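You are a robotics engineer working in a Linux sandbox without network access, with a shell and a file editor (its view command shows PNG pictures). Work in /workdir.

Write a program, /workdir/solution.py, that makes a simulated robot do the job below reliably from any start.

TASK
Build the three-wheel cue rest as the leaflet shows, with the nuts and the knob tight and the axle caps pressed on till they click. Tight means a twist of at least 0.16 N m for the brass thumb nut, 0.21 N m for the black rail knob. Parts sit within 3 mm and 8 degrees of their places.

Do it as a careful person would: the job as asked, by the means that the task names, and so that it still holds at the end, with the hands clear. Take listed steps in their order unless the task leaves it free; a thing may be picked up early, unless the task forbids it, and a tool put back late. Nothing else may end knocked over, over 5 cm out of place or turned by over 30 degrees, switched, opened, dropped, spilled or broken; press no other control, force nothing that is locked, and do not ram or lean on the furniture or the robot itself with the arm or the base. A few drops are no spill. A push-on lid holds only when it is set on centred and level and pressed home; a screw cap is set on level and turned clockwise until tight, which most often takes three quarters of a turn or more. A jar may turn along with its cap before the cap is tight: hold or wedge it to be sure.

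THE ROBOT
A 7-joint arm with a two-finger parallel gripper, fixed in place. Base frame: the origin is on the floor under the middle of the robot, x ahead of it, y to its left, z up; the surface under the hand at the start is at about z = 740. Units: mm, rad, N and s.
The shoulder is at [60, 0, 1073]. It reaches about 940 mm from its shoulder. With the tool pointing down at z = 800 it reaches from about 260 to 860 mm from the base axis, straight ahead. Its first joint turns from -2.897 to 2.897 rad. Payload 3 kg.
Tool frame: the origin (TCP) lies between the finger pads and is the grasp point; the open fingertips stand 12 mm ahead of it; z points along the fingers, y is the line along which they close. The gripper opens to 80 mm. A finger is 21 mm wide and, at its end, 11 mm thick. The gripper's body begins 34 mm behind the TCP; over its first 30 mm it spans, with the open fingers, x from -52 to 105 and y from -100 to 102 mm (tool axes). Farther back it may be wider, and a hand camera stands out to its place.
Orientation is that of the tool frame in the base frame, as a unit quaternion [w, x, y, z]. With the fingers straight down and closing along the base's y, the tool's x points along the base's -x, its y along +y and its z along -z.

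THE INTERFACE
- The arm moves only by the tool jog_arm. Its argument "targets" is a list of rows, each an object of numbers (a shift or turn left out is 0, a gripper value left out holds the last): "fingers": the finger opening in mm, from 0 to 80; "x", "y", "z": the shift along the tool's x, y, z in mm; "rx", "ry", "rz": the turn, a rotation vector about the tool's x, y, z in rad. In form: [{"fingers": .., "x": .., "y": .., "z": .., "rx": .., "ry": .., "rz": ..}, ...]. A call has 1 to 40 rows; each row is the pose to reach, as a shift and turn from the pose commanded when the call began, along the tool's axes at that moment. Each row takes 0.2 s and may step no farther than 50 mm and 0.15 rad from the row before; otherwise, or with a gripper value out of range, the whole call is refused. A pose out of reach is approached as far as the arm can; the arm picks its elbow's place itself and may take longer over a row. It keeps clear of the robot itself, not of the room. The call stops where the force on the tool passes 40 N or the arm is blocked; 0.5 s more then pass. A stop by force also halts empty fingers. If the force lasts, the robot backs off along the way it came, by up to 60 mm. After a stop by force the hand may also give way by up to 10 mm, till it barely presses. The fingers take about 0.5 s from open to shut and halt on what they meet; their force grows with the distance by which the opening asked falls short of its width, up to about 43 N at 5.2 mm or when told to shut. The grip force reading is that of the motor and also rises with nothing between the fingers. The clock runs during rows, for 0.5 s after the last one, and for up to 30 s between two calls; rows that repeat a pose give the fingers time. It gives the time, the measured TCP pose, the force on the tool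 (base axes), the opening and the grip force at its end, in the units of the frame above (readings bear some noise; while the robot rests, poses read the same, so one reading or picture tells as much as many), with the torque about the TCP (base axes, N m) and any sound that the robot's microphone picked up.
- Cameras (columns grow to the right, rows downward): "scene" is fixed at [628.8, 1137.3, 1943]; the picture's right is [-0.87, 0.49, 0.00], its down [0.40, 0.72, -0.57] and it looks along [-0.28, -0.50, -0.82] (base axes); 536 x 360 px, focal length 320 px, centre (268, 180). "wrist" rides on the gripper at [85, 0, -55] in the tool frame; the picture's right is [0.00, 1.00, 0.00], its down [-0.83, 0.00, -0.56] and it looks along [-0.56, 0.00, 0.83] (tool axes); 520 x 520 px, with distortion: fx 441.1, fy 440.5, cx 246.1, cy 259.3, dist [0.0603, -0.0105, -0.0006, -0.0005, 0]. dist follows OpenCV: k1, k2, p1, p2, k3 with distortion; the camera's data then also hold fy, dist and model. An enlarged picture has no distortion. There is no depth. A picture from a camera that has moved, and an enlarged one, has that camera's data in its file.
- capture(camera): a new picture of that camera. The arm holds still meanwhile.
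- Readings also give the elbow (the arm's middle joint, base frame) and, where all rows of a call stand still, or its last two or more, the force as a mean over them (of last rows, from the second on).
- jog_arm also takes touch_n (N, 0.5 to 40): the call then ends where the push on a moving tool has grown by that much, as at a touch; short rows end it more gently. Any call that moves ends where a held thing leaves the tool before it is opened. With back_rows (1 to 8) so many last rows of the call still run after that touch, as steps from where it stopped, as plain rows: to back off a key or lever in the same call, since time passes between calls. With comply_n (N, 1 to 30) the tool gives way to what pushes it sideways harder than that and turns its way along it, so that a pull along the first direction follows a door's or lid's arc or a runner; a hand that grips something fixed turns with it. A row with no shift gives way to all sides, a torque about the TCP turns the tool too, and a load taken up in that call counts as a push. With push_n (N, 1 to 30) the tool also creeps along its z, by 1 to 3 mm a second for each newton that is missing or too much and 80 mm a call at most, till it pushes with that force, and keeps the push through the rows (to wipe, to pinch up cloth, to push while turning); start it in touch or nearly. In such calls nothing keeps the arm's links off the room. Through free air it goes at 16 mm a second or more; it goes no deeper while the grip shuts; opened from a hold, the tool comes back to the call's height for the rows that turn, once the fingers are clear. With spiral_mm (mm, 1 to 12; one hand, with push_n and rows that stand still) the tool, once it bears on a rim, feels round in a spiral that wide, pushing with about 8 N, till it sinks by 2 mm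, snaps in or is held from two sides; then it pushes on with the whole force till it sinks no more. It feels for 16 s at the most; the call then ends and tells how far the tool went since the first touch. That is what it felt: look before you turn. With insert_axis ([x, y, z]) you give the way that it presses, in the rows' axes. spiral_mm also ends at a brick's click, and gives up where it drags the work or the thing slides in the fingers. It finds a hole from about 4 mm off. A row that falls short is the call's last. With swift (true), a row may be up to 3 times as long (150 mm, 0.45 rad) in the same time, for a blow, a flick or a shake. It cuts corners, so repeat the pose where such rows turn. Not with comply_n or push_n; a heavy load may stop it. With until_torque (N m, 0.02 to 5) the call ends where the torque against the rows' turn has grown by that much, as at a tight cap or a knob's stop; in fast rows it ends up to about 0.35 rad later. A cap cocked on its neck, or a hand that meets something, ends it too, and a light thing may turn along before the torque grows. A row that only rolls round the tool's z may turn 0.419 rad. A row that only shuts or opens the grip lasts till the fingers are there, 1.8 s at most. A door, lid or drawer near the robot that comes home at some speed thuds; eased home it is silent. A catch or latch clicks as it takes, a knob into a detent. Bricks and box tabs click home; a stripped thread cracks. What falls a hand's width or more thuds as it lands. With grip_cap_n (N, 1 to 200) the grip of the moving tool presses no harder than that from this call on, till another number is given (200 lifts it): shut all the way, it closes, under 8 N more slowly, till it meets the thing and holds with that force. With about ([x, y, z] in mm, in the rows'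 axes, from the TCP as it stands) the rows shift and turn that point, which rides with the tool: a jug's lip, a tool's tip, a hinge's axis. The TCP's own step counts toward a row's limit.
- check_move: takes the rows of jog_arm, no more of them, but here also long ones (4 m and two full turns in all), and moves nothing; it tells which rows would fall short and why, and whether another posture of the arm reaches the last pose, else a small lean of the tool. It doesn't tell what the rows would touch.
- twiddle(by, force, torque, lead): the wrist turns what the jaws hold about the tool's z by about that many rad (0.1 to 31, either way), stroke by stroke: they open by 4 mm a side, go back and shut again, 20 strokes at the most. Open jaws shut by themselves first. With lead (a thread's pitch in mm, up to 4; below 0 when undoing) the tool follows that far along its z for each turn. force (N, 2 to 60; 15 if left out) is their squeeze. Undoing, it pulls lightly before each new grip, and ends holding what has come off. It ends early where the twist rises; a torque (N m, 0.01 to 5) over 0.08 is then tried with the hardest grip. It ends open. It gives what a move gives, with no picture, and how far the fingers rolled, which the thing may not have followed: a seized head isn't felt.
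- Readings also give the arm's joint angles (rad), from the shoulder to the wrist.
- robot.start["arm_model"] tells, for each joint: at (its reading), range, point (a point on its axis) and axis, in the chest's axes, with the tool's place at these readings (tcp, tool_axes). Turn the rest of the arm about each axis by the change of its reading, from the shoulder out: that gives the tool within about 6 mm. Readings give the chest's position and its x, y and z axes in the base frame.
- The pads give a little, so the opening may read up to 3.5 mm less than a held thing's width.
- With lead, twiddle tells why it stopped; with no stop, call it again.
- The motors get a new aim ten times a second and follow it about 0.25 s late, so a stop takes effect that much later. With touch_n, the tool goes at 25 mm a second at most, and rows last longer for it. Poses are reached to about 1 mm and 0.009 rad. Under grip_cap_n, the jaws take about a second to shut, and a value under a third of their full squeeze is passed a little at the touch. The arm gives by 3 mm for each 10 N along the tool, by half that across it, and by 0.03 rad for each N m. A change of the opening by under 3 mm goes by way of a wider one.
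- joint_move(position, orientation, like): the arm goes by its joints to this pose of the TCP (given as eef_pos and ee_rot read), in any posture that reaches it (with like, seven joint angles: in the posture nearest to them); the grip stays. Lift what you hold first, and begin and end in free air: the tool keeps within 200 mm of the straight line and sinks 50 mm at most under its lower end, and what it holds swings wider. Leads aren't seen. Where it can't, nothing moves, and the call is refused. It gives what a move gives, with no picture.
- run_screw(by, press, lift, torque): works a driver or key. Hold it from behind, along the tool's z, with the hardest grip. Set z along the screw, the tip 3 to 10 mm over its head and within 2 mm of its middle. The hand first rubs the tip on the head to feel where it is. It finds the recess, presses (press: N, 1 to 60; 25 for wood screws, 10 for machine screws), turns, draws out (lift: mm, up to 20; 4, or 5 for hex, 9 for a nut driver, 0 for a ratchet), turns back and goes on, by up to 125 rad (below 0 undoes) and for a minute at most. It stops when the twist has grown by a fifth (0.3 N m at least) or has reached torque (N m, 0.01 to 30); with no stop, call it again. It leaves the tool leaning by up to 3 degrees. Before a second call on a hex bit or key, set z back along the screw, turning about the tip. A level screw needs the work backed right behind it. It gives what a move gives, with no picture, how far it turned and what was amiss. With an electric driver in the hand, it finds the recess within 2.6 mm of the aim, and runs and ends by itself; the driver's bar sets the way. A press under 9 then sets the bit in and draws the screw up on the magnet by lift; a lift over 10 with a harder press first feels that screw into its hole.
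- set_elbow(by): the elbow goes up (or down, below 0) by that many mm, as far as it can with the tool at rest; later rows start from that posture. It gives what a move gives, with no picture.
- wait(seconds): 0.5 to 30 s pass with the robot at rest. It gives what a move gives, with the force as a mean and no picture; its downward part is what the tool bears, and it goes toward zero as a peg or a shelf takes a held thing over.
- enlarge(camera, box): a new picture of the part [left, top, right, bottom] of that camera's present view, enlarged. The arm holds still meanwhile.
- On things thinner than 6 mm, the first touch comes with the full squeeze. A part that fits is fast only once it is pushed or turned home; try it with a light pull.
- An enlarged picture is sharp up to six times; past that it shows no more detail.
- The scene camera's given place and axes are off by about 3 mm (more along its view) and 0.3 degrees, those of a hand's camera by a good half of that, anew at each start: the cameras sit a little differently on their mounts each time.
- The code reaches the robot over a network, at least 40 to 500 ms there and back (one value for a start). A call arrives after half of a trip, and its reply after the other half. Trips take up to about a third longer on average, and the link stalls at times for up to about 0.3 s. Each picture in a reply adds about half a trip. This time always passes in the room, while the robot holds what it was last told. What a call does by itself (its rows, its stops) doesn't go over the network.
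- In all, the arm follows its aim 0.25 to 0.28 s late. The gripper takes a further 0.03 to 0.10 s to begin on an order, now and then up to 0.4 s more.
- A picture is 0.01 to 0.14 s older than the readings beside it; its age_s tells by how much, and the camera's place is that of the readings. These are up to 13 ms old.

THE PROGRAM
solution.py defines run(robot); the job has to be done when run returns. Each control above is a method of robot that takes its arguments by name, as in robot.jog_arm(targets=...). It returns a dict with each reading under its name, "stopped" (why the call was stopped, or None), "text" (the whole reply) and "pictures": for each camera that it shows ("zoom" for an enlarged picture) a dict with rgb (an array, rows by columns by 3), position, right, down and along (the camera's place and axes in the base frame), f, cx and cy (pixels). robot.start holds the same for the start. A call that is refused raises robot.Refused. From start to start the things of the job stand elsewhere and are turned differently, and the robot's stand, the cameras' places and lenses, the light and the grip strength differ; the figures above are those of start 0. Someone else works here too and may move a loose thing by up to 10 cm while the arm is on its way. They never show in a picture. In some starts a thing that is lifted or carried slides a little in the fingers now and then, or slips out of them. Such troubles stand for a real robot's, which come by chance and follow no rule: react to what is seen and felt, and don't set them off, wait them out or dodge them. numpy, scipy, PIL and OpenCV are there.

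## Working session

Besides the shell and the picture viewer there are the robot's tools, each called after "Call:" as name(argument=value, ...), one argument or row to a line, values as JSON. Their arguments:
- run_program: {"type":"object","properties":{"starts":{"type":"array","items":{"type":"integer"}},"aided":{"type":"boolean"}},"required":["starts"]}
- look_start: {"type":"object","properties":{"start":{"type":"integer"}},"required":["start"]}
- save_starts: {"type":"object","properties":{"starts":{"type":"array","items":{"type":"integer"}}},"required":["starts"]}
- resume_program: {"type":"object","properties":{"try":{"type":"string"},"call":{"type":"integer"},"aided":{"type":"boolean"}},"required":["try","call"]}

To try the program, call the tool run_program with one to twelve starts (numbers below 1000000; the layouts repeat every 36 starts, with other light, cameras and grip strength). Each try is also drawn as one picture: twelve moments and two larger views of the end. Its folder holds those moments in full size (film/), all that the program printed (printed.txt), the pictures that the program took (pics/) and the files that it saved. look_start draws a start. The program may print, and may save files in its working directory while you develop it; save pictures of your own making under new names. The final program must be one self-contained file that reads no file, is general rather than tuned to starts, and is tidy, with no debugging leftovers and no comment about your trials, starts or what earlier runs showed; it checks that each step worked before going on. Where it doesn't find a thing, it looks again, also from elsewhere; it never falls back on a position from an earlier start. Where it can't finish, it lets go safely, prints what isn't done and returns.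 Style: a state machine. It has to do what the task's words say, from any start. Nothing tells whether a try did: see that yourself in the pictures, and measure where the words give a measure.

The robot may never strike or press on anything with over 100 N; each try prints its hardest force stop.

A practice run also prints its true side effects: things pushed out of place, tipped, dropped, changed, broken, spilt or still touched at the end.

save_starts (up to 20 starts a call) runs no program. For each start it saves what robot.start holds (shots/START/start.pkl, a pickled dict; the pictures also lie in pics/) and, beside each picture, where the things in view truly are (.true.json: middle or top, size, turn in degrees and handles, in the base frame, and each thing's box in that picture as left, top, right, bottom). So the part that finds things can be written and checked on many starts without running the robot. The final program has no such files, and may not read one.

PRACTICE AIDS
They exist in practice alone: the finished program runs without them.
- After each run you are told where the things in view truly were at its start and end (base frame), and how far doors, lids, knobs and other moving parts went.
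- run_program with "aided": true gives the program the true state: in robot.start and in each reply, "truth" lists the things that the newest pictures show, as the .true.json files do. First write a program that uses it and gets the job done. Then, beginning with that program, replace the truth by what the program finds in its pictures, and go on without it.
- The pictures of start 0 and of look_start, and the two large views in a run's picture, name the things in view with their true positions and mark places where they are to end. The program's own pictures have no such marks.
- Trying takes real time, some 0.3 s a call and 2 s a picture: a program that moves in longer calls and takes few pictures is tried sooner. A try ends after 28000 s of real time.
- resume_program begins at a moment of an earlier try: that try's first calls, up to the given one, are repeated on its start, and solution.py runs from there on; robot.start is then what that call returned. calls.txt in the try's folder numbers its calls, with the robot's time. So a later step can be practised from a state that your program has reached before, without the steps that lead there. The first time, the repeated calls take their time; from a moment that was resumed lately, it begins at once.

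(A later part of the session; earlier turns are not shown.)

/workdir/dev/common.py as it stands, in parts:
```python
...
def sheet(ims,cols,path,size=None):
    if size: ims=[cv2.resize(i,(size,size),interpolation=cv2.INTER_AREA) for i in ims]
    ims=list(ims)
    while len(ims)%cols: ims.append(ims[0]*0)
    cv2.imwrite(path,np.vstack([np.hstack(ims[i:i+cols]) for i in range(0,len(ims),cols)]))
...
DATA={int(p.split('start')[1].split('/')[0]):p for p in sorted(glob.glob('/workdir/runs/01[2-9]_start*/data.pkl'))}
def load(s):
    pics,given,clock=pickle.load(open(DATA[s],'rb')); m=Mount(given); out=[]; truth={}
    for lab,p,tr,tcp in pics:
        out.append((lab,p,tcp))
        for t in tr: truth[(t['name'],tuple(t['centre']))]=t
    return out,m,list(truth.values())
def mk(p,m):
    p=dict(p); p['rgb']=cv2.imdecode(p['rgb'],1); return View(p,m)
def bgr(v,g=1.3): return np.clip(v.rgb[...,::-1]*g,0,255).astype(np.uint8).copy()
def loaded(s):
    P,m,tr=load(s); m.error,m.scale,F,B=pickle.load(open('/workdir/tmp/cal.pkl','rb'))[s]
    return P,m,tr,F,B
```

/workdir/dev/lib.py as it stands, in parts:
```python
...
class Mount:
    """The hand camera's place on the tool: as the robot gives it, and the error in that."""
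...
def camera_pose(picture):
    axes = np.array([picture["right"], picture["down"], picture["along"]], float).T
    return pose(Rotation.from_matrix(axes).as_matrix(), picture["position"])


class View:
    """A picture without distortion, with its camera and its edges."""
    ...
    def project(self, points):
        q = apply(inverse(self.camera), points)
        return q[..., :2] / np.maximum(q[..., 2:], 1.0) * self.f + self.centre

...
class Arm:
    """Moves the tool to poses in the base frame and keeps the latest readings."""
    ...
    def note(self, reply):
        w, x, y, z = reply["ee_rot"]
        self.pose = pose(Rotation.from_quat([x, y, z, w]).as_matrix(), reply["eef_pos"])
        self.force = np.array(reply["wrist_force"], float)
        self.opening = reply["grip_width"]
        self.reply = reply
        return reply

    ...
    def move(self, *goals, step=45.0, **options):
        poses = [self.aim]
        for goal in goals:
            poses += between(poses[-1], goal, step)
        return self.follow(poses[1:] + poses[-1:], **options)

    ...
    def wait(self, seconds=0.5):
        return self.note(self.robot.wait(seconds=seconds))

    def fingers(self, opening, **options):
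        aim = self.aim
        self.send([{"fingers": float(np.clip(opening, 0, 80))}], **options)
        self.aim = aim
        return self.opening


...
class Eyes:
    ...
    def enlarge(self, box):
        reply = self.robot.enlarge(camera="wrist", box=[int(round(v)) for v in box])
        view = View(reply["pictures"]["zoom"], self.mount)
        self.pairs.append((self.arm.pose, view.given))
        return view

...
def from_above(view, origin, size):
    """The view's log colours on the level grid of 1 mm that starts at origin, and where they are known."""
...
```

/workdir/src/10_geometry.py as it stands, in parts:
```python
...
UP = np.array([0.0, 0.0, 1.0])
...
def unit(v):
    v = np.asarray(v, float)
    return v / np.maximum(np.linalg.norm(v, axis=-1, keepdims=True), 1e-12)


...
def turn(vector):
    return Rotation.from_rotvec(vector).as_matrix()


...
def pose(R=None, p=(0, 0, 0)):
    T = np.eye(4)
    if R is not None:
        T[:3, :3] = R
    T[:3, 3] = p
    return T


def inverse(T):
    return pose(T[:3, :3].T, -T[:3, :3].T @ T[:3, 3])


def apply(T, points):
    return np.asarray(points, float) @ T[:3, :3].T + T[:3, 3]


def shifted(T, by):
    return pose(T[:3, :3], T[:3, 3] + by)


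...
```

```bash
cd /workdir && cat dev/build.py dev/common.py dev/e_data.py
```

```text
import sys,glob
s=''.join(open(f).read() for f in sorted(glob.glob('/workdir/src/*.py')))
open('/workdir/dev/lib.py','w').write(s)
for t in sys.argv[1:]: s+='\n'+open(t).read()
open('/workdir/solution.py','w').write(s.rstrip()+'\n')
import sys,pickle,json,glob,time
sys.path.insert(0,'/workdir/dev')
from lib import *
np.set_printoptions(precision=3,suppress=True,linewidth=170)
def draw(view,shape,T,hidden=None,im=None,reach=.15):
    if im is None: im=np.clip(view.rgb[...,::-1]*1.4,0,255).astype(np.uint8).copy()
    o=Outline(view,shape,T,hidden); off,tr,sp=o.match(reach)
    for (u,v),t in zip(o.pixels,tr): cv2.circle(im,(int(u*16+.5),int(v*16+.5)),20,(0,255,0) if t>.3 else (0,0,255),-1,cv2.LINE_AA,4)
    return im
def sheet(ims,cols,path,size=None):
    if size: ims=[cv2.resize(i,(size,size),interpolation=cv2.INTER_AREA) for i in ims]
    ims=list(ims)
    while len(ims)%cols: ims.append(ims[0]*0)
    cv2.imwrite(path,np.vstack([np.hstack(ims[i:i+cols]) for i in range(0,len(ims),cols)]))
def load_view(png,mount):
    p=json.load(open(png.replace('.png','.json'))); p['rgb']=cv2.imread(png)[...,::-1]; return View(p,mount)
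def default_mount():
    R=np.array([[0,1,0],[-.8273,0,-.5618],[-.5618,0,.8273]]).T
    return Mount(pose(Rotation.from_matrix(R).as_matrix(),[85.1,0,-55.5]))
DATA={int(p.split('start')[1].split('/')[0]):p for p in sorted(glob.glob('/workdir/runs/01[2-9]_start*/data.pkl'))}
def load(s):
    pics,given,clock=pickle.load(open(DATA[s],'rb')); m=Mount(given); out=[]; truth={}
    for lab,p,tr,tcp in pics:
        out.append((lab,p,tcp))
        for t in tr: truth[(t['name'],tuple(t['centre']))]=t
    return out,m,list(truth.values())
def mk(p,m):
    p=dict(p); p['rgb']=cv2.imdecode(p['rgb'],1); return View(p,m)
def bgr(v,g=1.3): return np.clip(v.rgb[...,::-1]*g,0,255).astype(np.uint8).copy()
def loaded(s):
    P,m,tr=load(s); m.error,m.scale,F,B=pickle.load(open('/workdir/tmp/cal.pkl','rb'))[s]
    return P,m,tr,F,B
import pickle,time
LOG=open('log.txt','w')
np.set_printoptions(precision=2,suppress=True,linewidth=170)
t0=time.time()
def log(*a): print(round(time.time()-t0),*a,file=LOG,flush=True)
class Spy:
    def __init__(s,r): s.r=r; s.start=r.start; s.Refused=r.Refused; s.truth={}; s.pics=[]; s.label=None
    def jog_arm(s,**k):
        o=s.r.jog_arm(**k)
        std=('clock','eef_pos','ee_rot','joint','elbow','chest','wrist_force','moment','grip','mean')
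        x=[l for l in o['text'].split('\n') if l and not l.startswith(std)]
        if x: log('   ',s.label,x)
        return o
    def check_move(s,**k): return s.r.check_move(**k)
    def enlarge(s,**k):
        o=s.r.enlarge(**k); p=dict(o['pictures']['zoom']); p['rgb']=cv2.imencode('.png',np.asarray(p['rgb']))[1]
        for t in o['truth']: s.truth[(t['name'],tuple(t['centre']))]=t
        s.pics.append((s.label,p,o['truth'],s.arm.pose)); return o
def run(robot):
    r=Spy(robot); a=Arm(r); e=Eyes(r,a); r.arm=a
    b0=bearing(a.pose[:3,3]-SHOULDER)
    def things(k): return [t for t in r.truth.values() if k in t['name']]
    for db in (0,.5,-.5,1.,-1.):
        tg=SHOULDER+heading(b0+db)*590; tg[2]=750
        T=e.station(tg,500,b0+db,.12); r.label=('seek',db); a.move(T,T); m=grey_ring(e.whole())
        if m is None: continue
        T=e.station(m,340,bearing(m-SHOULDER),.2); r.label=('frame',0); a.move(T,T,T); F=frame_near(e.close_up(m,160),m)
        log(db,m,F)
        if F is not None: break
    B=F@pose(None,[22,0,-12])
    rel=Relief(B)
    def leaf(x,y,yaw):
        g=grid(np.arange(0,200.),np.arange(-212,212.)); 
        rel.add(apply(pose(turn(UP*yaw),[x,y,740]),np.c_[g[:,0]-96.5,g[:,1],np.minimum(g[:,0]*265/134,265)])); rel.grown={}
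    fp=finger_points(70,80)
    def go(tg,d,yo,p0,st=0.):
        b=bearing(tg-SHOULDER)
        opts=sorted(((abs(yo*(1-s))+2*abs(dp),yo*s,p0+dp) for s in (1,.7,.4,0) for dp in (0,-.15,-.3,-.45,.15,.3)))
        for c,y,p in opts:
            T=e.station(tg,d,b+y,p,st)
            if not within_reach(T) or rel.room(T,BODY,9)<15 or rel.room(T,fp,9)<15: continue
            for up in (0,60,140):
                way=[T] if not up else [shifted(a.aim,UP*up),shifted(T,UP*up),T]
                ps=[a.aim]
                for g in way: ps+=between(ps[-1],g,45)
                if all(rel.room(q,BODY,9)>8 and rel.room(q,fp,9)>8 and within_reach(q) for q in ps[1:]):
                    if not a.can_move(*way): log('cannot',r.label,y,p,up); continue
                    if c: log('alt',r.label,y,p)
                    ok=a.move(*way,T,T)
                    if not ok: log('move failed',r.label,a.pose[:3,3],T[:3,3])
                    return True
        log('no station',r.label); return False
    for y in (-300,0,300):
        r.label=('survey',y)
        if go(apply(B,[15,y,0]),470,0,.25):
            e.whole()
            for box in ([0,0,290,290],[230,0,520,290],[0,230,290,520],[230,230,520,520]): e.enlarge(box)
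    L=things('leaflet')
    if L: leaf(*L[0]['centre'][:2],np.radians(L[0]['yaw']+90))
    else:
        log('no leaflet truth'); p=apply(F,[292,0,0]); leaf(p[0],p[1],bearing(F[:3,0]))
    for yo,p in ((-1.3,.1),(1.2,.0),(2.9,.1)):
        r.label=('frame',yo)
        if go(apply(F,[10,0,0]),290,yo,p): e.close_up(apply(F,[10,0,0]),130)
    parts=[t for t in r.truth.values() if 'cue rest' not in t['name']]
    log(len(parts),'parts')
    parts.sort(key=lambda t:apply(inverse(B),t['centre'])[1])
    seen={}; side=1
    for t in parts:
        seen[t['name']]=seen.get(t['name'],0)+1
        c=np.array(t['centre']); q=apply(inverse(B),c)
        edge=min(abs(abs(q[0])-140) if abs(q[1])<375 else 99,abs(abs(q[1])-350) if abs(q[0])<165 else 99)
        if seen[t['name']]>1 and t.get('tilt',0)<4 and edge>18: continue
        side=-side
        for yo in (-.8*side,.8*side):
            r.label=('part',t['name'],tuple(c),yo)
            if go(c,180,yo,0,.09):
                e.whole(); e.close_up(c,62 if max(t['size'])>60 else 30)
    pickle.dump((r.pics,e.mount.given,a.reply['clock']),open('data.pkl','wb'))
    log('done',a.reply['clock'])
```

```bash
cd /workdir && cat dev/e_phys.py dev/t_cal.py dev/t_search.py dev/t_col.py
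```

```text
import pickle
LOG=open('log.txt','w')
np.set_printoptions(precision=2,suppress=True,linewidth=170)
def log(*a): print(*a,file=LOG,flush=True)
def extra(o):
    std=('clock','eef_pos','ee_rot','joint angles','elbow','joints allow','chest')
    return ' | '.join(l for l in o['text'].split('\n') if not l.startswith(std))
N=[0]
def save(name,view,shape=None,T=None,hidden=None):
    im=np.clip(view.rgb[...,::-1]*1.4,0,255).astype(np.uint8).copy()
    if shape is not None:
        o=Outline(view,shape,T,hidden); off,tr,sp=o.match(.15)
        for (u,v),t in zip(o.pixels,tr): cv2.circle(im,(int(u*16+.5),int(v*16+.5)),20,(0,255,0) if t>.3 else (0,0,255),-1,cv2.LINE_AA,4)
    N[0]+=1; cv2.imwrite(f'd{N[0]:03d}_{name}.jpg',im)
def run(robot):
    a=Arm(robot); e=Eyes(robot,a)
    def go(T,rest=3):
        hi=max(a.aim[2,3],T[2,3],850)
        a.move(shifted(a.aim,UP*(hi-a.aim[2,3])),shifted(T,UP*(hi-T[2,3])),*[T]*rest)
    F=pose(None,[511,189.5,761]); vs=[]
    for y,p,d in ((0,.5,330),(1.5,0,330),(3,0,330),(-1.4,-.2,330)):
        go(e.station([525,190,765],d,y,p)); vs.append(e.close_up([525,190,765],135))
    F=calibrate(e.mount,FRAME,F,vs,[2,1.5,1,1,.7,.5,.5,.3,.3])
    for y,p,d,s in ((0,.4,130,.2),(0,-.2,130,-.2),(1.5,0,120,-.3),(-1.5,0,150,.3),(3,0,120,-.3)):
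        t=apply(F,[-80,0,15]); go(e.station(t,d,y,p,s)); vs.append(e.close_up(t,22))
    e.refine_mount()
    F=calibrate(e.mount,FRAME,F,vs,[.7,.5,.5,.3,.3,.2,.15,.1,.1])
    log(F[:3,3],turn_vector(F[:3,:3])*1000,e.mount.given[:3,3],e.mount.error[:3,3],e.mount.scale)
    store={}
    def locate(k,p,yaw=0):
        S=SHAPES[k]; T=pose(turn(UP*np.radians(yaw)),p); vs=[]; az=bearing(np.array(p)-SHOULDER)
        for y,st in ((az,.35),(az+1.3,-.1)):
            go(e.station(p,190,y,0,st)); vs.append(e.close_up(p,S.radius+5))
        T=fit(S,T,vs,[1,1,.7,.5,.5,.3,.3,.2,.1]); log(k,'at',T[:3,3],T[:3,2],agreement(S,T,vs)); save(k,vs[1],S,T)
        return pose(turn_between(T[:3,2],UP)@T[:3,:3],T[:3,3])
    def settle(T,tol=.35):
        for i in range(6):
            v=e.close_up(apply(a.pose,[0,0,10]),25); err=T[:3,3]-v.tool[:3,3]
            log('   settle',err,'tcp',T[:3,3]-a.pose[:3,3])
            if np.linalg.norm(err[:2])<tol: break
            a.follow([shifted(a.aim,err)]*3)
        return v
    def pick(k,T,G,w,cap=200):
        a.fingers(w+12); go(shifted(G,UP*25)); a.move(G,G,G,touch_n=5); v=settle(G,.6)
        a.fingers(0,grip_cap_n=cap); log(k,'grip',extra(a.reply))
        H=inverse(v.tool)@T; H[1,3]=0
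        a.move(shifted(a.aim,UP*40),shifted(a.aim,UP*40)); log('  lifted',extra(a.reply))
        return H
    def inhand(k,H):
        S=SHAPES[k]; v=e.close_up(apply(a.pose@H,[0,0,0]),S.radius+6); hid=behind_fingers(max(a.opening,0)+1)
        T=fit(S,v.tool@H,[v],[1,.7,.5,.5,.3,.3,.2,.15,.1,.1],hid); H2=inverse(v.tool)@T
        log('  inhand',H[:3,3],'->',H2[:3,3],H2[:3,2]*57.3,agreement(S,T,[v],hid)); save(k+'_hand',v,S,T,hid)
        store.setdefault(k,[]).append((v.rgb,v.given,v.focal,v.centre,H,a.opening))
        return H2
    def put(k,H,seat,rise,yaw,extra_depth=1.5,touch=4):
        # seat: part pose when seated; tool stays vertical
        R=tool_axes(yaw); 
        def tool(H,dz): return pose(R,seat[:3,3]+UP*dz-R@H[:3,3])
        go(tool(H,rise+12)); H=inhand(k,H)
        a.move(tool(H,rise+1.5),tool(H,rise+1.5),tool(H,rise+1.5)); v=settle(tool(H,rise+1.5)); save(k+'_hover',v)
        g=shifted(a.aim,-UP*(rise+1.5+extra_depth)); a.move(g,step=2,touch_n=touch)
        log('  down: above seat',(a.pose@H)[:3,3]-seat[:3,3],extra(a.reply)); save(k+'_down',e.close_up(apply(a.pose,[0,0,12]),30))
        return H
    def release(w):
        a.fingers(w+7); a.move(shifted(a.aim,UP*40))
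    def rnd(k,p,w,tipz,yaw=None,cap=200):
        T=locate(k,p); y=bearing(T[:3,3]-SHOULDER) if yaw is None else yaw
        return pick(k,T,pose(tool_axes(y),T[:3,3]+UP*(tipz+12)),w,cap)
    def twid(pitch,torque):
        for i in range(6):
            t=a.reply['clock']; o=a.note(robot.twiddle(by=31,force=15,torque=torque,lead=pitch)); a.aim=a.pose
            log('  twiddle',round(o['clock']-t),a.pose[:3,3],posture(a.pose)[0],extra(o)); save('twid',e.close_up(apply(a.pose,[0,0,12]),30))
            if o['stopped'] or 'twist' in o['text']: break
    T=locate('arm',[471,429.3,754],88)
    H=pick('arm',T,pose(tool_axes(bearing(-T[:3,0])),apply(T,[-12,0,-3+12])),20)
    seat=F@pose(turn(UP*np.pi),[-58.2,0,5]); put('arm',H,seat,23,bearing(-seat[:3,0])); release(20)
    A=locate('arm',seat[:3,3],180); log('arm vs seat',A[:3,3]-seat[:3,3])
    H=rnd('washer',[505,349.5,758],20,-2.5); put('washer',H,F@pose(None,[-80,0,11]),13,0,-3); release(20)
    H=rnd('nut',[619,-91.5,756.8],26,-2); put('nut',H,F@pose(None,[-80,0,19.5]),11,0); twid(1.0,.2); release(26)
    locate('nut',apply(F,[-80,0,19.5]))
    A=locate('arm',seat[:3,3],180); log('arm vs seat',A[:3,3]-seat[:3,3]); ax=apply(A,[AXLE_X,0,5])
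    H=rnd('spacer',[492,-83.5,753.3],15,-2); put('spacer',H,pose(None,ax+UP*4),25,0); release(15)
    H=rnd('wheel',[566.5,-197.2,745.5],26,-3); put('wheel',H,pose(None,ax+UP*13),17,0); release(26)
    H=rnd('cap',[688.5,-83.5,746],15,-1.5,yaw=-.2); put('cap',H,pose(None,ax+UP*23.5),7,0)
    for f in (6,10,15,20,28):
        a.send([{'z':0}]*8,push_n=f); log('  push',f,(a.pose@H)[:3,3]-ax,extra(a.reply))
        if 'click' in a.reply['text']: break
    release(15); locate('cap',ax+UP*23.5)
    T=locate('bar',[648.6,354.2,754],-47)
    H=pick('bar',T,pose(tool_axes(bearing(T[:3,0])),apply(T,[0,0,-3+12])),22)
    put('bar',H,F@pose(None,RAIL+UP*5),23,np.pi/2); release(22)
    H=rnd('knob',[667.4,-4.8,759],34,-2); put('knob',H,F@pose(None,RAIL+UP*19.5),13,0); twid(1.25,.26); release(34)
    locate('knob',apply(F,RAIL+UP*19.5))
    pickle.dump((store,e.mount.given,e.mount.error,e.mount.scale),open('hand.pkl','wb'))
    go(e.station([525,190,765],330,0,.1)); save('end',e.close_up([525,190,765],135))
import sys
sys.path.insert(0,'/workdir/dev')
from common import *
plate=Shape(FRAME.bodies[0])
SLAB=Shape(Block((280,700,9),(0,0,-4.5),gap=6,slack=.3,feet=False))
res={}
for s in sorted(DATA):
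    P,m,tr=load(s)
    fv=[mk(p,m) for l,p,t in P if l[0]=='frame']
    sv=[mk(p,m) for l,p,t in P if l[0]=='survey']
    seek=[mk(p,m) for l,p,t in P if l[0]=='seek']
    mid=grey_ring(seek[-1 if s else 0])
    n0=sum(l==('frame',0) for l,p,t in P)
    if n0:
        F=frame_near(fv[n0-1],mid); a0=[agreement(plate,F,fv[:n0],reach=.5)]
    else:
        F=frame_near(fv[0],mid); a0=0
    t=time.time()
    F=pose(turn(UP*bearing(F[:3,0])),[*F[:2,3],761]); F=calibrate(m,FRAME,F,fv,np.repeat(narrowing(4,.2),2),level(F))
    B=F@pose(None,[22,0,-12]); B=pose(turn(UP*bearing(B[:3,0])),[*B[:2,3],749])
    B=fit(SLAB,B,sv,narrowing(3,.3),prior=level(B))
    D=inverse(B)@F
    print(s,'F',F[:3,3],'ag',agreement(FRAME,F,fv,reach=.25),'err',m.error[:3,3],(turn_vector(m.error[:3,:3])*1000).round(1),round(m.scale,4),'FinB',D[:2,3],round(np.degrees(bearing(D[:3,0])),2),agreement(SLAB,B,sv,reach=.4).max(),round(time.time()-t,1))
    res[s]=(m.error,m.scale,F,B)
pickle.dump(res,open('/workdir/tmp/cal.pkl','wb'))
import sys
sys.path.insert(0,'/workdir/dev')
from common import *
from multiprocessing import Pool
cv2.setNumThreads(1)
KIND=lambda n:[k for k in ('arm','bar','washer','spacer','wheel','cap','nut','knob') if n.endswith(k)][0]
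def one(s):
    rng=np.random.default_rng(s); out=[]
    P,m,tr,F,B=loaded(s); groups={}
    for i,(l,p,t) in enumerate(P):
        if l[0]=='part' and P[i-1][0]==l: groups.setdefault(l[1:3],[]).append(p)
    for (name,c),ps in groups.items():
        if len(ps)<2: continue
        k=KIND(name); S=SHAPES[k]; vs=[mk(p,m) for p in ps]
        t=[t for t in tr if t['name']==name and tuple(t['centre'])==c][0]
        seed=np.array(c)+rng.uniform(-3,3,3); seed[2]=752
        r=np.arange(-9,9.1,1.); places=grid(r,r,np.arange(-10,13.))+seed
        t0=time.time(); hid=behind_fingers(80)
        T=search(S,vs,orientations(k,np.radians(t['yaw']+rng.uniform(-6,6))),places,hid,grain=1. if k in LONG else .7)
        pts=apply(T,S.surface); mid=(pts.min(0)+pts.max(0))/2
        tl=np.degrees(slant(T[:3,2])); tt=t.get('tilt',0)
        if k in REVERSIBLE: tl=min(tl,180-tl); tt=min(tt,180-tt)
        err=np.linalg.norm((mid-c)[:2 if k!='arm' or tt<3 else 0]); zerr=pts[:,2].min()-t['foot_top_z'][0]
        bad=abs(tl-tt)>4 or err>2.5 or abs(zerr)>1.5
        out.append((s,k,c,round(tl,1),tt,round(err,1),round(zerr,1),agreement(S,T,vs,hid).round(2),round(time.time()-t0,1),bad,[cv2.resize(draw(v,S,T,hid),(260,260),interpolation=cv2.INTER_AREA) for v in vs]))
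    return out
if __name__=='__main__':
    R=[x for o in Pool(2).map(one,[int(a) for a in sys.argv[1:]] or sorted(DATA)) for x in o]
    for k in SHAPES:
        r=[x for x in R if x[1]==k]; a=np.array([x[7].mean() for x in r if not x[9]])
        print(k,len(r),'bad',sum(x[9] for x in r),'agree min/med',a.min().round(2),np.median(a).round(2),'zerr',np.median([x[6] for x in r]),'t',np.mean([x[8] for x in r]).round(1))
    bad=[x for x in R if x[9]]
    for x in bad: print(*x[:2],np.array(x[2]),*x[3:9])
    if bad: sheet([i for x in bad[:15] for i in x[10]],6,'/workdir/tmp/a.jpg')
    sheet([x[10][0] for x in R if x[4]>10 and not x[9]][:30],6,'/workdir/tmp/b.jpg')
import sys
sys.path.insert(0,'/workdir/dev')
from common import *
KIND=lambda n:[k for k in ('arm','bar','washer','spacer','wheel','cap','nut','knob','frame','board','leaflet') if n.endswith(k)][0]
RAD=dict(arm=6,bar=7,washer=8,spacer=6.5,wheel=12,cap=6,nut=11,knob=14)
pts={k:[] for k in list(RAD)+['board','table']}; ref=[]
rng=np.random.default_rng(0)
for s in sorted(DATA):
    P,m,tr,F,B=loaded(s)
    for i,(l,p,t) in enumerate(P):
        if l[0] not in('survey','part') or (l[0]=='part' and p['f']>500): continue
        v=mk(p,m)
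        org=B@pose(None,[-185,-500,3]); c,k=from_above(v,org,(360,1000))
        g=np.mgrid[:360,:1000]; x,y=g[0]-185,g[1]-500
        fr=np.hypot(x+22,y)<140
        onb=(abs(x)<135)&(abs(y)<345)&k&~fr; ont=((abs(x)>146)|(abs(y)>356))&k
        if onb.sum()<3000: continue
        b=np.median(c[onb],0)
        if ont.sum()>3000: ref.append(np.r_[s,b,np.median(c[ont],0)-b]); pts['table'].append(c[ont][rng.integers(0,ont.sum(),40)]-b)
        pts['board'].append(c[onb][rng.integers(0,onb.sum(),40)]-b)
        for t in tr:
            kd=KIND(t['name'])
            if kd not in RAD: continue
            cen=np.array(t['centre'],float)
            if kd=='arm': cen[2]-=10
            q=apply(inverse(org),v.on_plane(v.project(cen),752))
            mm=(np.hypot(g[0]-q[0],g[1]-q[1])<RAD[kd])
            if mm.sum() and k[mm].all(): pts[kd].append(c[mm][rng.integers(0,mm.sum(),25)]-b)
ref=np.array(ref); print('board logs',ref[:,1:4].mean(0),'RG,GB',(ref[:,1]-ref[:,2]).mean(),(ref[:,1]-ref[:,2]).std(),(ref[:,2]-ref[:,3]).mean(),(ref[:,2]-ref[:,3]).std(),'table',ref[:,4:].mean(0),ref[:,4:].std(0))
pickle.dump(pts,open('/workdir/tmp/pts.pkl','wb'))
col=dict(arm=(255,100,0),bar=(120,60,120),washer=(200,200,0),spacer=(255,255,255),wheel=(0,120,255),cap=(0,0,255),nut=(0,255,255),knob=(200,0,255),board=(0,200,0),table=(0,90,0))
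im=np.full((700,1400,3),30,np.uint8)
for kd,a in pts.items():
    a=np.vstack(a); a=a[rng.integers(0,len(a),1500)]
    u=a[:,0]-a[:,1]; w=a[:,1]-a[:,2]; L=a.mean(1)
    for x,y in zip(350+u*400,350-w*400): cv2.circle(im,(int(x),int(y)),1,col[kd],-1)
    for x,y in zip(1050+(u+w)*250,200-L*250): cv2.circle(im,(int(x),int(y)),1,col[kd],-1)
for t in np.arange(-.8,.81,.2):
    cv2.putText(im,f'{t:.1f}',(int(350+t*400)-12,690),0,.4,(255,255,255)); cv2.putText(im,f'{t:.1f}',(2,int(350-t*400)),0,.4,(255,255,255))
for t in np.arange(-1.8,1.3,.3):
    cv2.putText(im,f'{t:.1f}',(int(1050+t*250)-12,690),0,.4,(255,255,255)) if t>-1.3 else 0; cv2.putText(im,f'{t:.1f}',(1360,int(200-t*250)),0,.4,(255,255,255))
cv2.imwrite('/workdir/tmp/a.png',im)
```

View /workdir/start0/pics/000_scene.png

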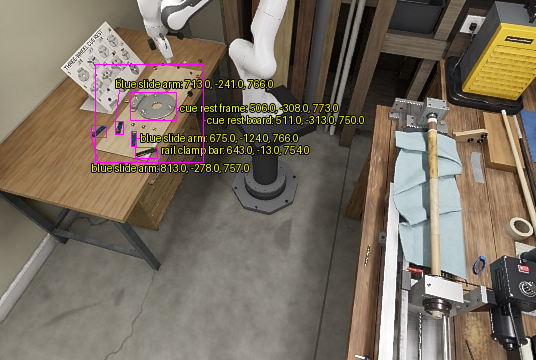

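```bash
cd /workdir && cat dev/e_screw3.py; ls runs/008_start18 runs/013_start5; ls shots | head -30; cat shots/5/*.true.json 2>/dev/null | head -40; ls shots/5
```

```text
import time
LOG=open('log.txt','w')
np.set_printoptions(precision=2,suppress=True,linewidth=170)
t0=time.time()
def log(*a): print(round(time.time()-t0),*a,file=LOG,flush=True)
def odd(o): return [l[:40] for l in o['text'].split('\n') if 'heard' in l or 'stopped' in l]
def run(robot):
    a=Arm(robot)
    def truth():
        o=robot.enlarge(camera='wrist',box=[0,0,520,520])
        t=o['truth']
        if isinstance(t,dict): t=t.get('things',t)
        return [x for x in t if 'nut' in str(x) or 'arm' in str(x)]
    log(truth())
    def short(): return [(x.get('name','')[:8],x.get('turn',x.get('yaw',x.get('turn_deg')))) for x in truth()]
    for tq,step in ((.1,.05),(.14,.05),(.18,.05),(.22,.05),(.26,.05),(.26,.15),(.3,.15),(.34,.15),(.34,.4),(.4,.4)):
        a.send([{'fingers':33}])
        y=posture(a.pose)[0]
        if y<.2:
            n=5; a.send([{'rz':-.4*(k+1)} for k in range(n)])
        a.send([{'fingers':0}]); y0=posture(a.pose)[0]
        n=int(1.3/step)
        o=a.send([{'rz':step*(k+1)} for k in range(n)],until_torque=tq)
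        log(tq,step,'from',round(y0,3),'turned',round(y0-posture(a.pose)[0],3),o['moment'][2],o['grip_width'],odd(o),short())
runs/008_start18:
calls.txt
d001_arm.jpg
d002_arm_hand.jpg
d003_arm_hover.jpg
d004_arm_down.jpg
d005_arm.jpg
d006_washer.jpg
d007_washer_hand.jpg
d008_washer_hover.jpg
d009_washer_down.jpg
d010_nut.jpg
d011_nut_hand.jpg
d012_nut_hover.jpg
d013_nut_down.jpg
d014_twid.jpg
d015_twid.jpg
d016_twid.jpg
d017_twid.jpg
d018_nut.jpg
d019_arm.jpg
d020_spacer.jpg
d021_spacer_hand.jpg
d022_spacer_hover.jpg
d023_spacer_down.jpg
d024_wheel.jpg
d025_wheel_hand.jpg
d026_wheel_hover.jpg
d027_wheel_down.jpg
d028_cap.jpg
d029_cap_hand.jpg
d030_cap_hover.jpg
d031_cap_down.jpg
d032_cap.jpg
d033_bar.jpg
d034_bar_hand.jpg
d035_bar_hover.jpg
d036_bar_down.jpg
d037_knob.jpg
d038_knob_hand.jpg
d039_knob_hover.jpg
d040_knob_down.jpg
d041_twid.jpg
d042_twid.jpg
d043_twid.jpg
d044_knob.jpg
d045_end.jpg
film
film.png
hand.pkl
log.txt
pics
printed.txt
solution.py

runs/013_start5:
calls.txt
data.pkl
film
film.png
log.txt
pics
printed.txt
solution.py
0
1
10
11
12
13
14
15
16
17
18
19
2
3
4
5
6
7
8
9
pics
start.pkl
```

```bash
cd /workdir && export OMP_NUM_THREADS=1 OPENBLAS_NUM_THREADS=1 && cat > dev/t_mos.py <<'E'
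import sys
sys.path.insert(0,'/workdir/dev')
from common import *
rows=[]
for s in map(int,sys.argv[1:]):
    P,m,tr,F,B=loaded(s)
    org=B@pose(None,[-230,-620,3]); size=(520,1240)
    acc=np.zeros(size+(3,)); w=np.zeros(size)
    for l,p,t in P:
        if l[0]=='survey' and p['f']>500:
            v=mk(p,m); c,k=from_above(v,org,size)
            d=cv2.distanceTransform(k.astype(np.uint8),cv2.DIST_L2,3)
            take=d>w; acc[take]=c[take]; w[take]=d[take]
    im=np.clip((np.exp(acc)-8)*1.3,0,255).astype(np.uint8)[...,::-1].copy()
    for t in tr:
        q=apply(inverse(org),t['centre']); cv2.putText(im,t['name'].split()[-1][:3],(int(q[1])+12,int(q[0])),0,.35,(0,255,0))
    rows.append(im)
cv2.imwrite('/workdir/tmp/a.jpg',np.vstack(rows))
E
python3 dev/t_mos.py 2 5 8; python3 - <<'E'
import sys
sys.path.insert(0,'/workdir/dev')
from common import *
P,m,tr,F,B=loaded(5)
for t in tr[:6]: print(t)
# extents of parts in board coordinates over all
import glob,json
allq=[]
for s in sorted(DATA):
    P,m,tr,F,B=loaded(s)
    q=np.array([apply(inverse(B),t['centre']) for t in tr if 'cue rest' not in t['name']])
    print(s,len(q),q.min(0),q.max(0), 'min |y| :',np.abs(q[:,1]).min().round(0))
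E
```

```text
{'name': 'blue slide arm', 'centre': [87.0, 675.0, 766.0], 'size': [80.0, 20.0, 35.0], 'yaw': -9.0, 'tilt': 0, 'foot_top_z': [749.0, 784.0]}
{'name': 'white nylon spacer', 'centre': [567.0, 341.0, 753.0], 'size': [14.0, 14.0, 8.0], 'yaw': -107.0, 'tilt': 0, 'foot_top_z': [749.0, 757.0]}
{'name': 'orange rest wheel', 'centre': [642.0, 410.0, 754.0], 'size': [25.0, 25.0, 10.0], 'yaw': -113.0, 'tilt': 0, 'foot_top_z': [749.0, 759.0]}
{'name': 'blue slide arm', 'centre': [113.0, 835.0, 760.0], 'size': [80.0, 20.0, 35.0], 'yaw': 38.0, 'tilt': 30, 'foot_top_z': [740.0, 780.0]}
{'name': 'white nylon spacer', 'centre': [506.0, 601.0, 744.0], 'size': [14.0, 14.0, 8.0], 'yaw': 106.0, 'tilt': 0, 'foot_top_z': [740.0, 748.0]}
{'name': 'orange rest wheel', 'centre': [450.0, 241.0, 752.0], 'size': [25.0, 25.0, 10.0], 'yaw': 136.0, 'tilt': 38, 'foot_top_z': [740.0, 764.0]}
0 20 [-150.717 -443.516   -5.074] [188.493 307.413  17.099] min |y| : 5.0
1 17 [-133.701 -445.614   -4.081] [130.786 362.637  17.108] min |y| : 151.0
2 20 [-170.276 -432.291   -5.039] [163.655 366.652  16.951] min |y| : 24.0
3 20 [-170.315 -421.428   -5.03 ] [109.765 360.641  17.015] min |y| : 55.0
4 20 [-170.996 -454.091   -4.919] [159.011 336.84   16.948] min |y| : 88.0
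5 20 [-163.129 -380.083   -4.869] [196.076 370.863  17.088] min |y| : 10.0
6 19 [-172.962 -410.988   -5.058] [166.415 361.861  17.062] min |y| : 7.0
7 18 [-166.619 -391.271   -4.999] [160.957 299.58   17.038] min |y| : 22.0
8 20 [-157.02  -443.416   -5.056] [147.739 364.1    17.025] min |y| : 64.0
9 19 [-171.454 -436.934   -5.036] [153.993 343.11   16.969] min |y| : 14.0
10 19 [-130.253 -403.453   -4.849] [166.686 377.903  17.09 ] min |y| : 39.0
11 20 [-164.76  -424.149   -4.996] [148.245 357.881  16.936] min |y| : 123.0
12 20 [-160.899 -417.542   -4.942] [160.057 366.599  17.148] min |y| : 62.0
```

View /workdir/tmp/a.jpg

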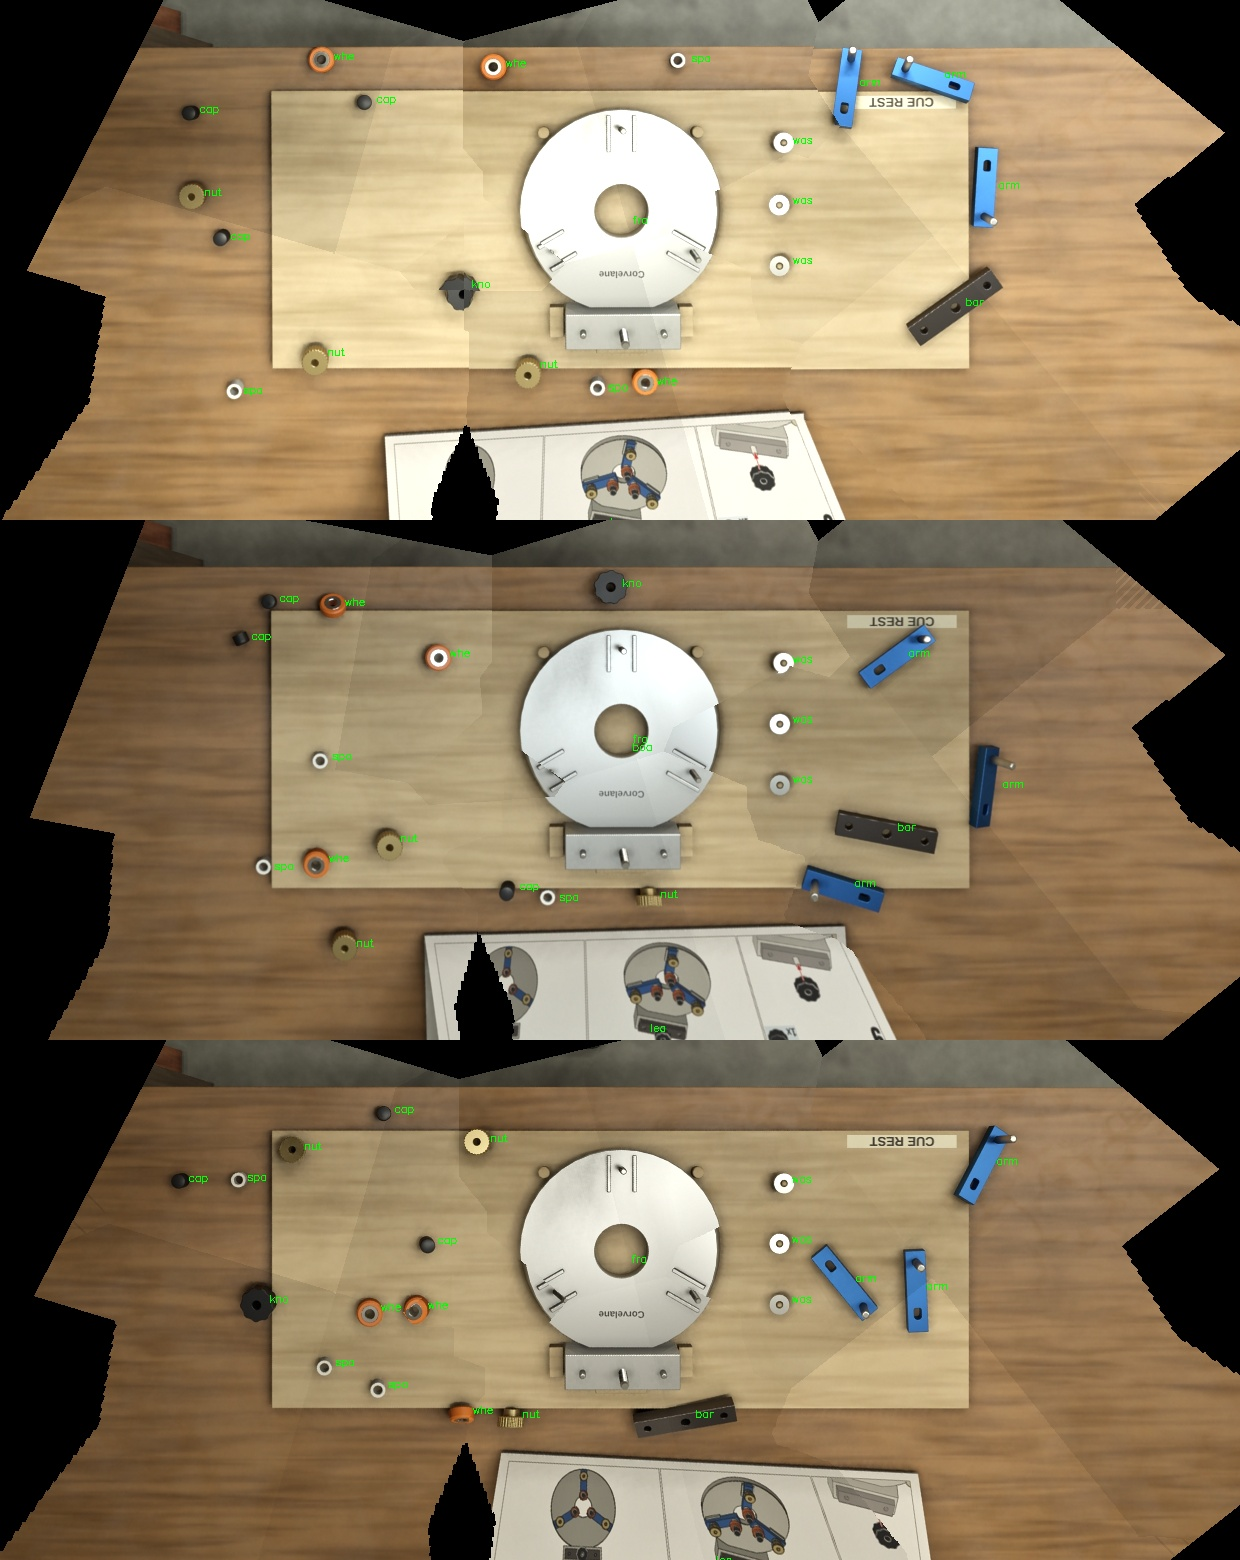

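```bash
cd /workdir && cat > dev/e_hand.py <<'E'
import pickle
def run(robot):
    a=Arm(robot); sc=robot.start['pictures']['scene']; C=camera_pose(sc); out=[]
    p=apply(C,[0,0,1080.])
    def shoot(name):
        q=apply(inverse(C),apply(a.pose,[15,0,-70])); u=q[:2]/q[2]*sc['f']+[sc['cx'],sc['cy']]; h=52
        o=robot.enlarge(camera='scene',box=[int(u[0]-h),int(u[1]-h),int(u[0]+h),int(u[1]+h)])
        out.append((name,dict(o['pictures']['zoom']),a.pose,a.opening))
    def jm(R,name):
        x,y,z,w=Rotation.from_matrix(R).as_quat()
        try: a.note(robot.joint_move(position=[float(v) for v in p],orientation=[w,x,y,z])); a.aim=a.pose; a.wait(); shoot(name); return True
        except robot.Refused as e: print(name,str(e)[:80]); return False
    a.fingers(30); a.move(shifted(a.aim,UP*150))
    z=C[:3,1]
    for k in range(8):
        x=turn(z*k*np.pi/4)@C[:3,0]; jm(np.c_[x,np.cross(z,x),z],f'side{k}')
    z=unit(C[:3,3]-p)
    for k in range(4):
        x=turn(z*k*np.pi/2)@unit(np.cross(z,UP))
        if jm(np.c_[x,np.cross(z,x),z],f'below{k}'): break
    pickle.dump(out,open('hand.pkl','wb')); print([o[0] for o in out])
E
python3 dev/build.py dev/e_hand.py
```

```text
(no output)
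```

Call:
run_program(
  starts=[0],
  aided=true,
)

```text
start 0: the program ran to its end; ended at 32 s after 30 calls; force stops 0; side effects: none; picture: runs/014_start0/film.png
truly, at the start (base frame, mm): blue slide arm middle [813.0, -278.0, 757.0], turned -147.0 degrees; wide steel washer middle [562.0, -138.0, 758.0], turned -135.0 degrees; white nylon spacer middle [419.0, -441.0, 753.0], turned -141.0 degrees; blue slide arm middle [675.0, -124.0, 766.0], turned 71.0 degrees; wide steel washer middle [605.0, -180.0, 758.0], turned -135.0 degrees; blue slide arm middle [713.0, -241.0, 766.0], turned -116.0 degrees; wide steel washer middle [647.0, -223.0, 758.0], turned -135.0 degrees; white nylon spacer middle [566.0, -446.0, 753.0], turned 13.0 degrees; orange rest wheel middle [402.0, -401.0, 754.0], turned -7.0 degrees; rail clamp bar middle [643.0, -13.0, 754.0], turned 175.0 degrees; brass thumb nut middle [626.0, -424.0, 748.0], turned -50.0 degrees; black rail knob middle [306.0, -305.0, 753.0], turned 140.0 degrees; cue rest frame middle [506.0, -308.0, 773.0], turned -135.0 degrees; cue rest board middle [511.0, -313.0, 750.0], turned -135.0 degrees
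truly, at the end (base frame, mm): blue slide arm middle [813.0, -278.0, 757.0], turned -147.0 degrees; blue slide arm middle [675.0, -124.0, 766.0], turned 71.0 degrees; blue slide arm middle [713.0, -241.0, 766.0], turned -116.0 degrees; rail clamp bar middle [643.0, -13.0, 754.0], turned 175.0 degrees
below0 it found no way there; nothing moved
below1 it found no way there; nothing moved
below2 it found no way there; nothing moved
below3 it found no way there; nothing moved
['side0', 'side1', 'side2', 'side3', 'side4', 'side5', 'side6', 'side7']
```

```bash
cd /workdir && python3 - <<'E'
import sys
sys.path.insert(0,'/workdir/dev')
from common import *
out=pickle.load(open('runs/014_start0/hand.pkl','rb'))
ims=[]
for name,p,T,op in out:
    v=View(p,Mount(np.eye(4))); im=bgr(v,1.1)
    for ax,c in zip(np.eye(3),((0,0,255),(0,255,0),(255,0,0))):
        a,b=v.project(apply(T,[[0,0,0],ax*40])).astype(int); cv2.line(im,tuple(a),tuple(b),c,1)
    ims.append(im)
print(ims[0].shape)
sheet(ims,4,'tmp/a.jpg',450)
E
```

```text
(360, 536, 3)
```

View /workdir/tmp/a.jpg

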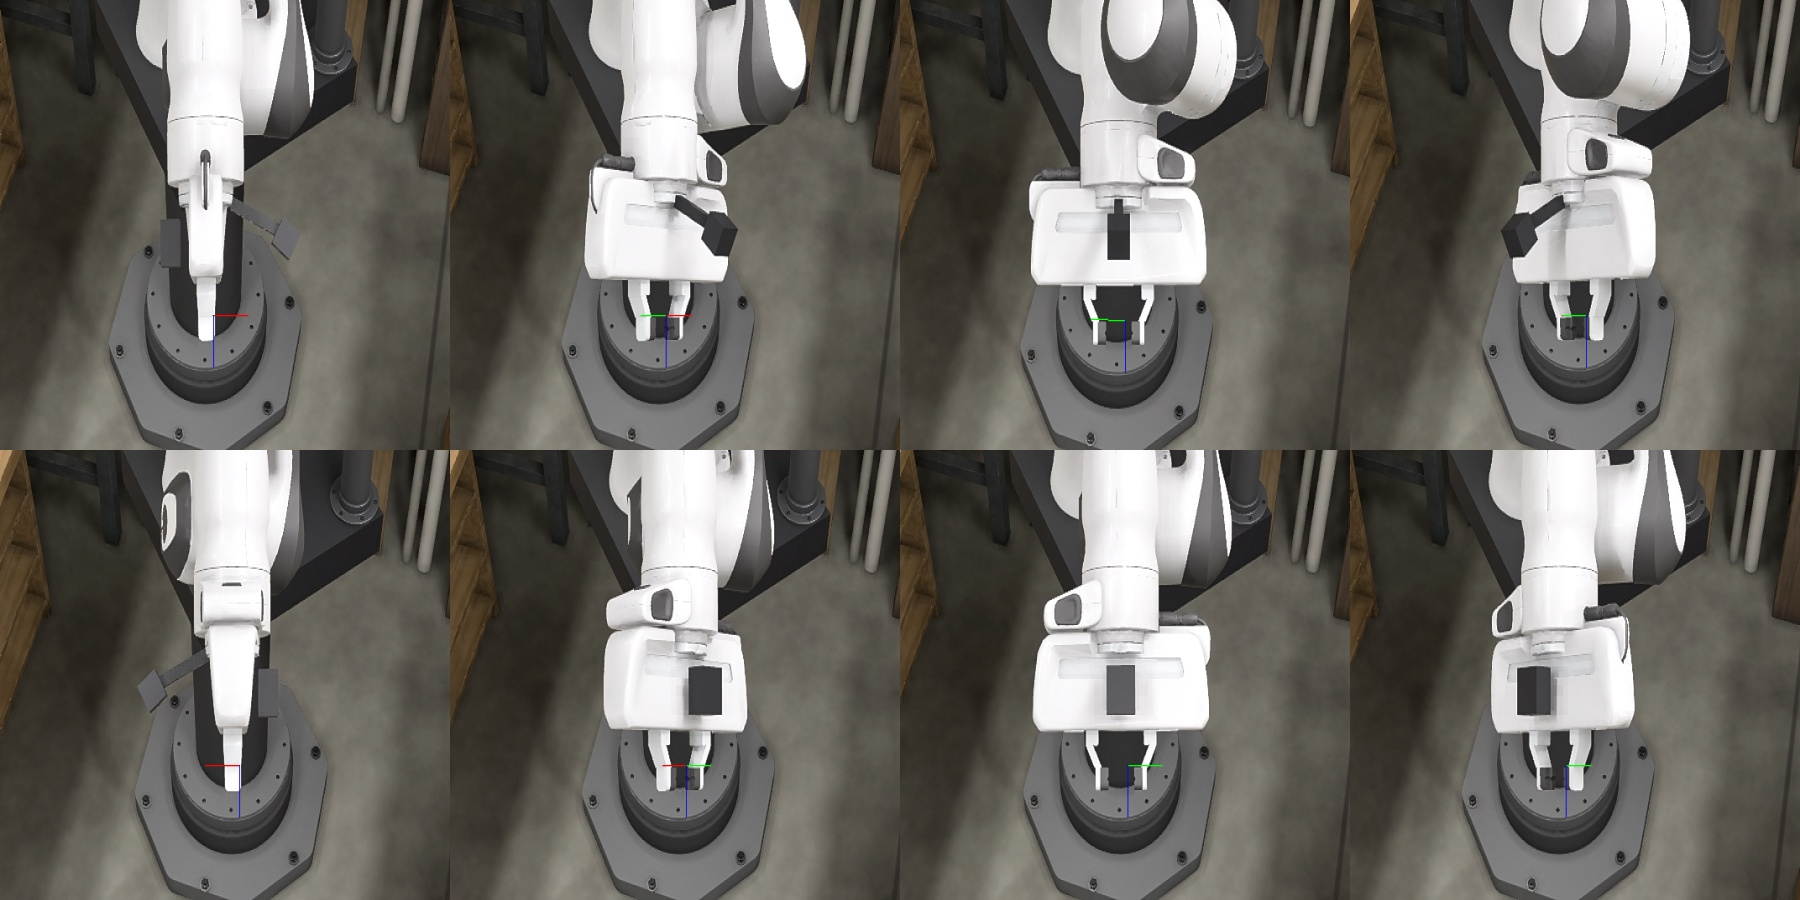

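```bash
cd /workdir && python3 - <<'E'
import sys
sys.path.insert(0,'/workdir/dev')
from common import *
out=pickle.load(open('runs/014_start0/hand.pkl','rb'))
ims=[]
for k,ax in ((0,0),(2,1)):
    name,p,T,op=out[k]
    v=View(p,Mount(np.eye(4)))
    S=3.2; a,z=np.meshgrid(np.arange(-125,135,1/S),np.arange(-240,25,1/S))
    P=np.zeros(a.shape+(3,)); P[...,ax]=a; P[...,2]=z
    px=v.project(apply(T,P))+[-9.5*1.0,10*.8]
    px=v.project(apply(T,P))+[-9.3,9.5]
    im=cv2.remap(bgr(v,1.0),px.astype(np.float32),None,cv2.INTER_CUBIC)
    for g in range(-120,135,20):
        x=int((g+125)*S); cv2.line(im,(x,0),(x,im.shape[0]),(0,200,255),1); cv2.putText(im,str(g),(x+2,12),0,.4,(0,255,0))
    for g in range(-240,25,20):
        y=int((g+240)*S); cv2.line(im,(0,y),(im.shape[1],y),(0,200,255),1); cv2.putText(im,str(g),(2,y-2),0,.4,(0,255,0))
    ims.append(im)
cv2.imwrite('tmp/a.jpg',np.hstack(ims))
E
```

```text
(no output)
```

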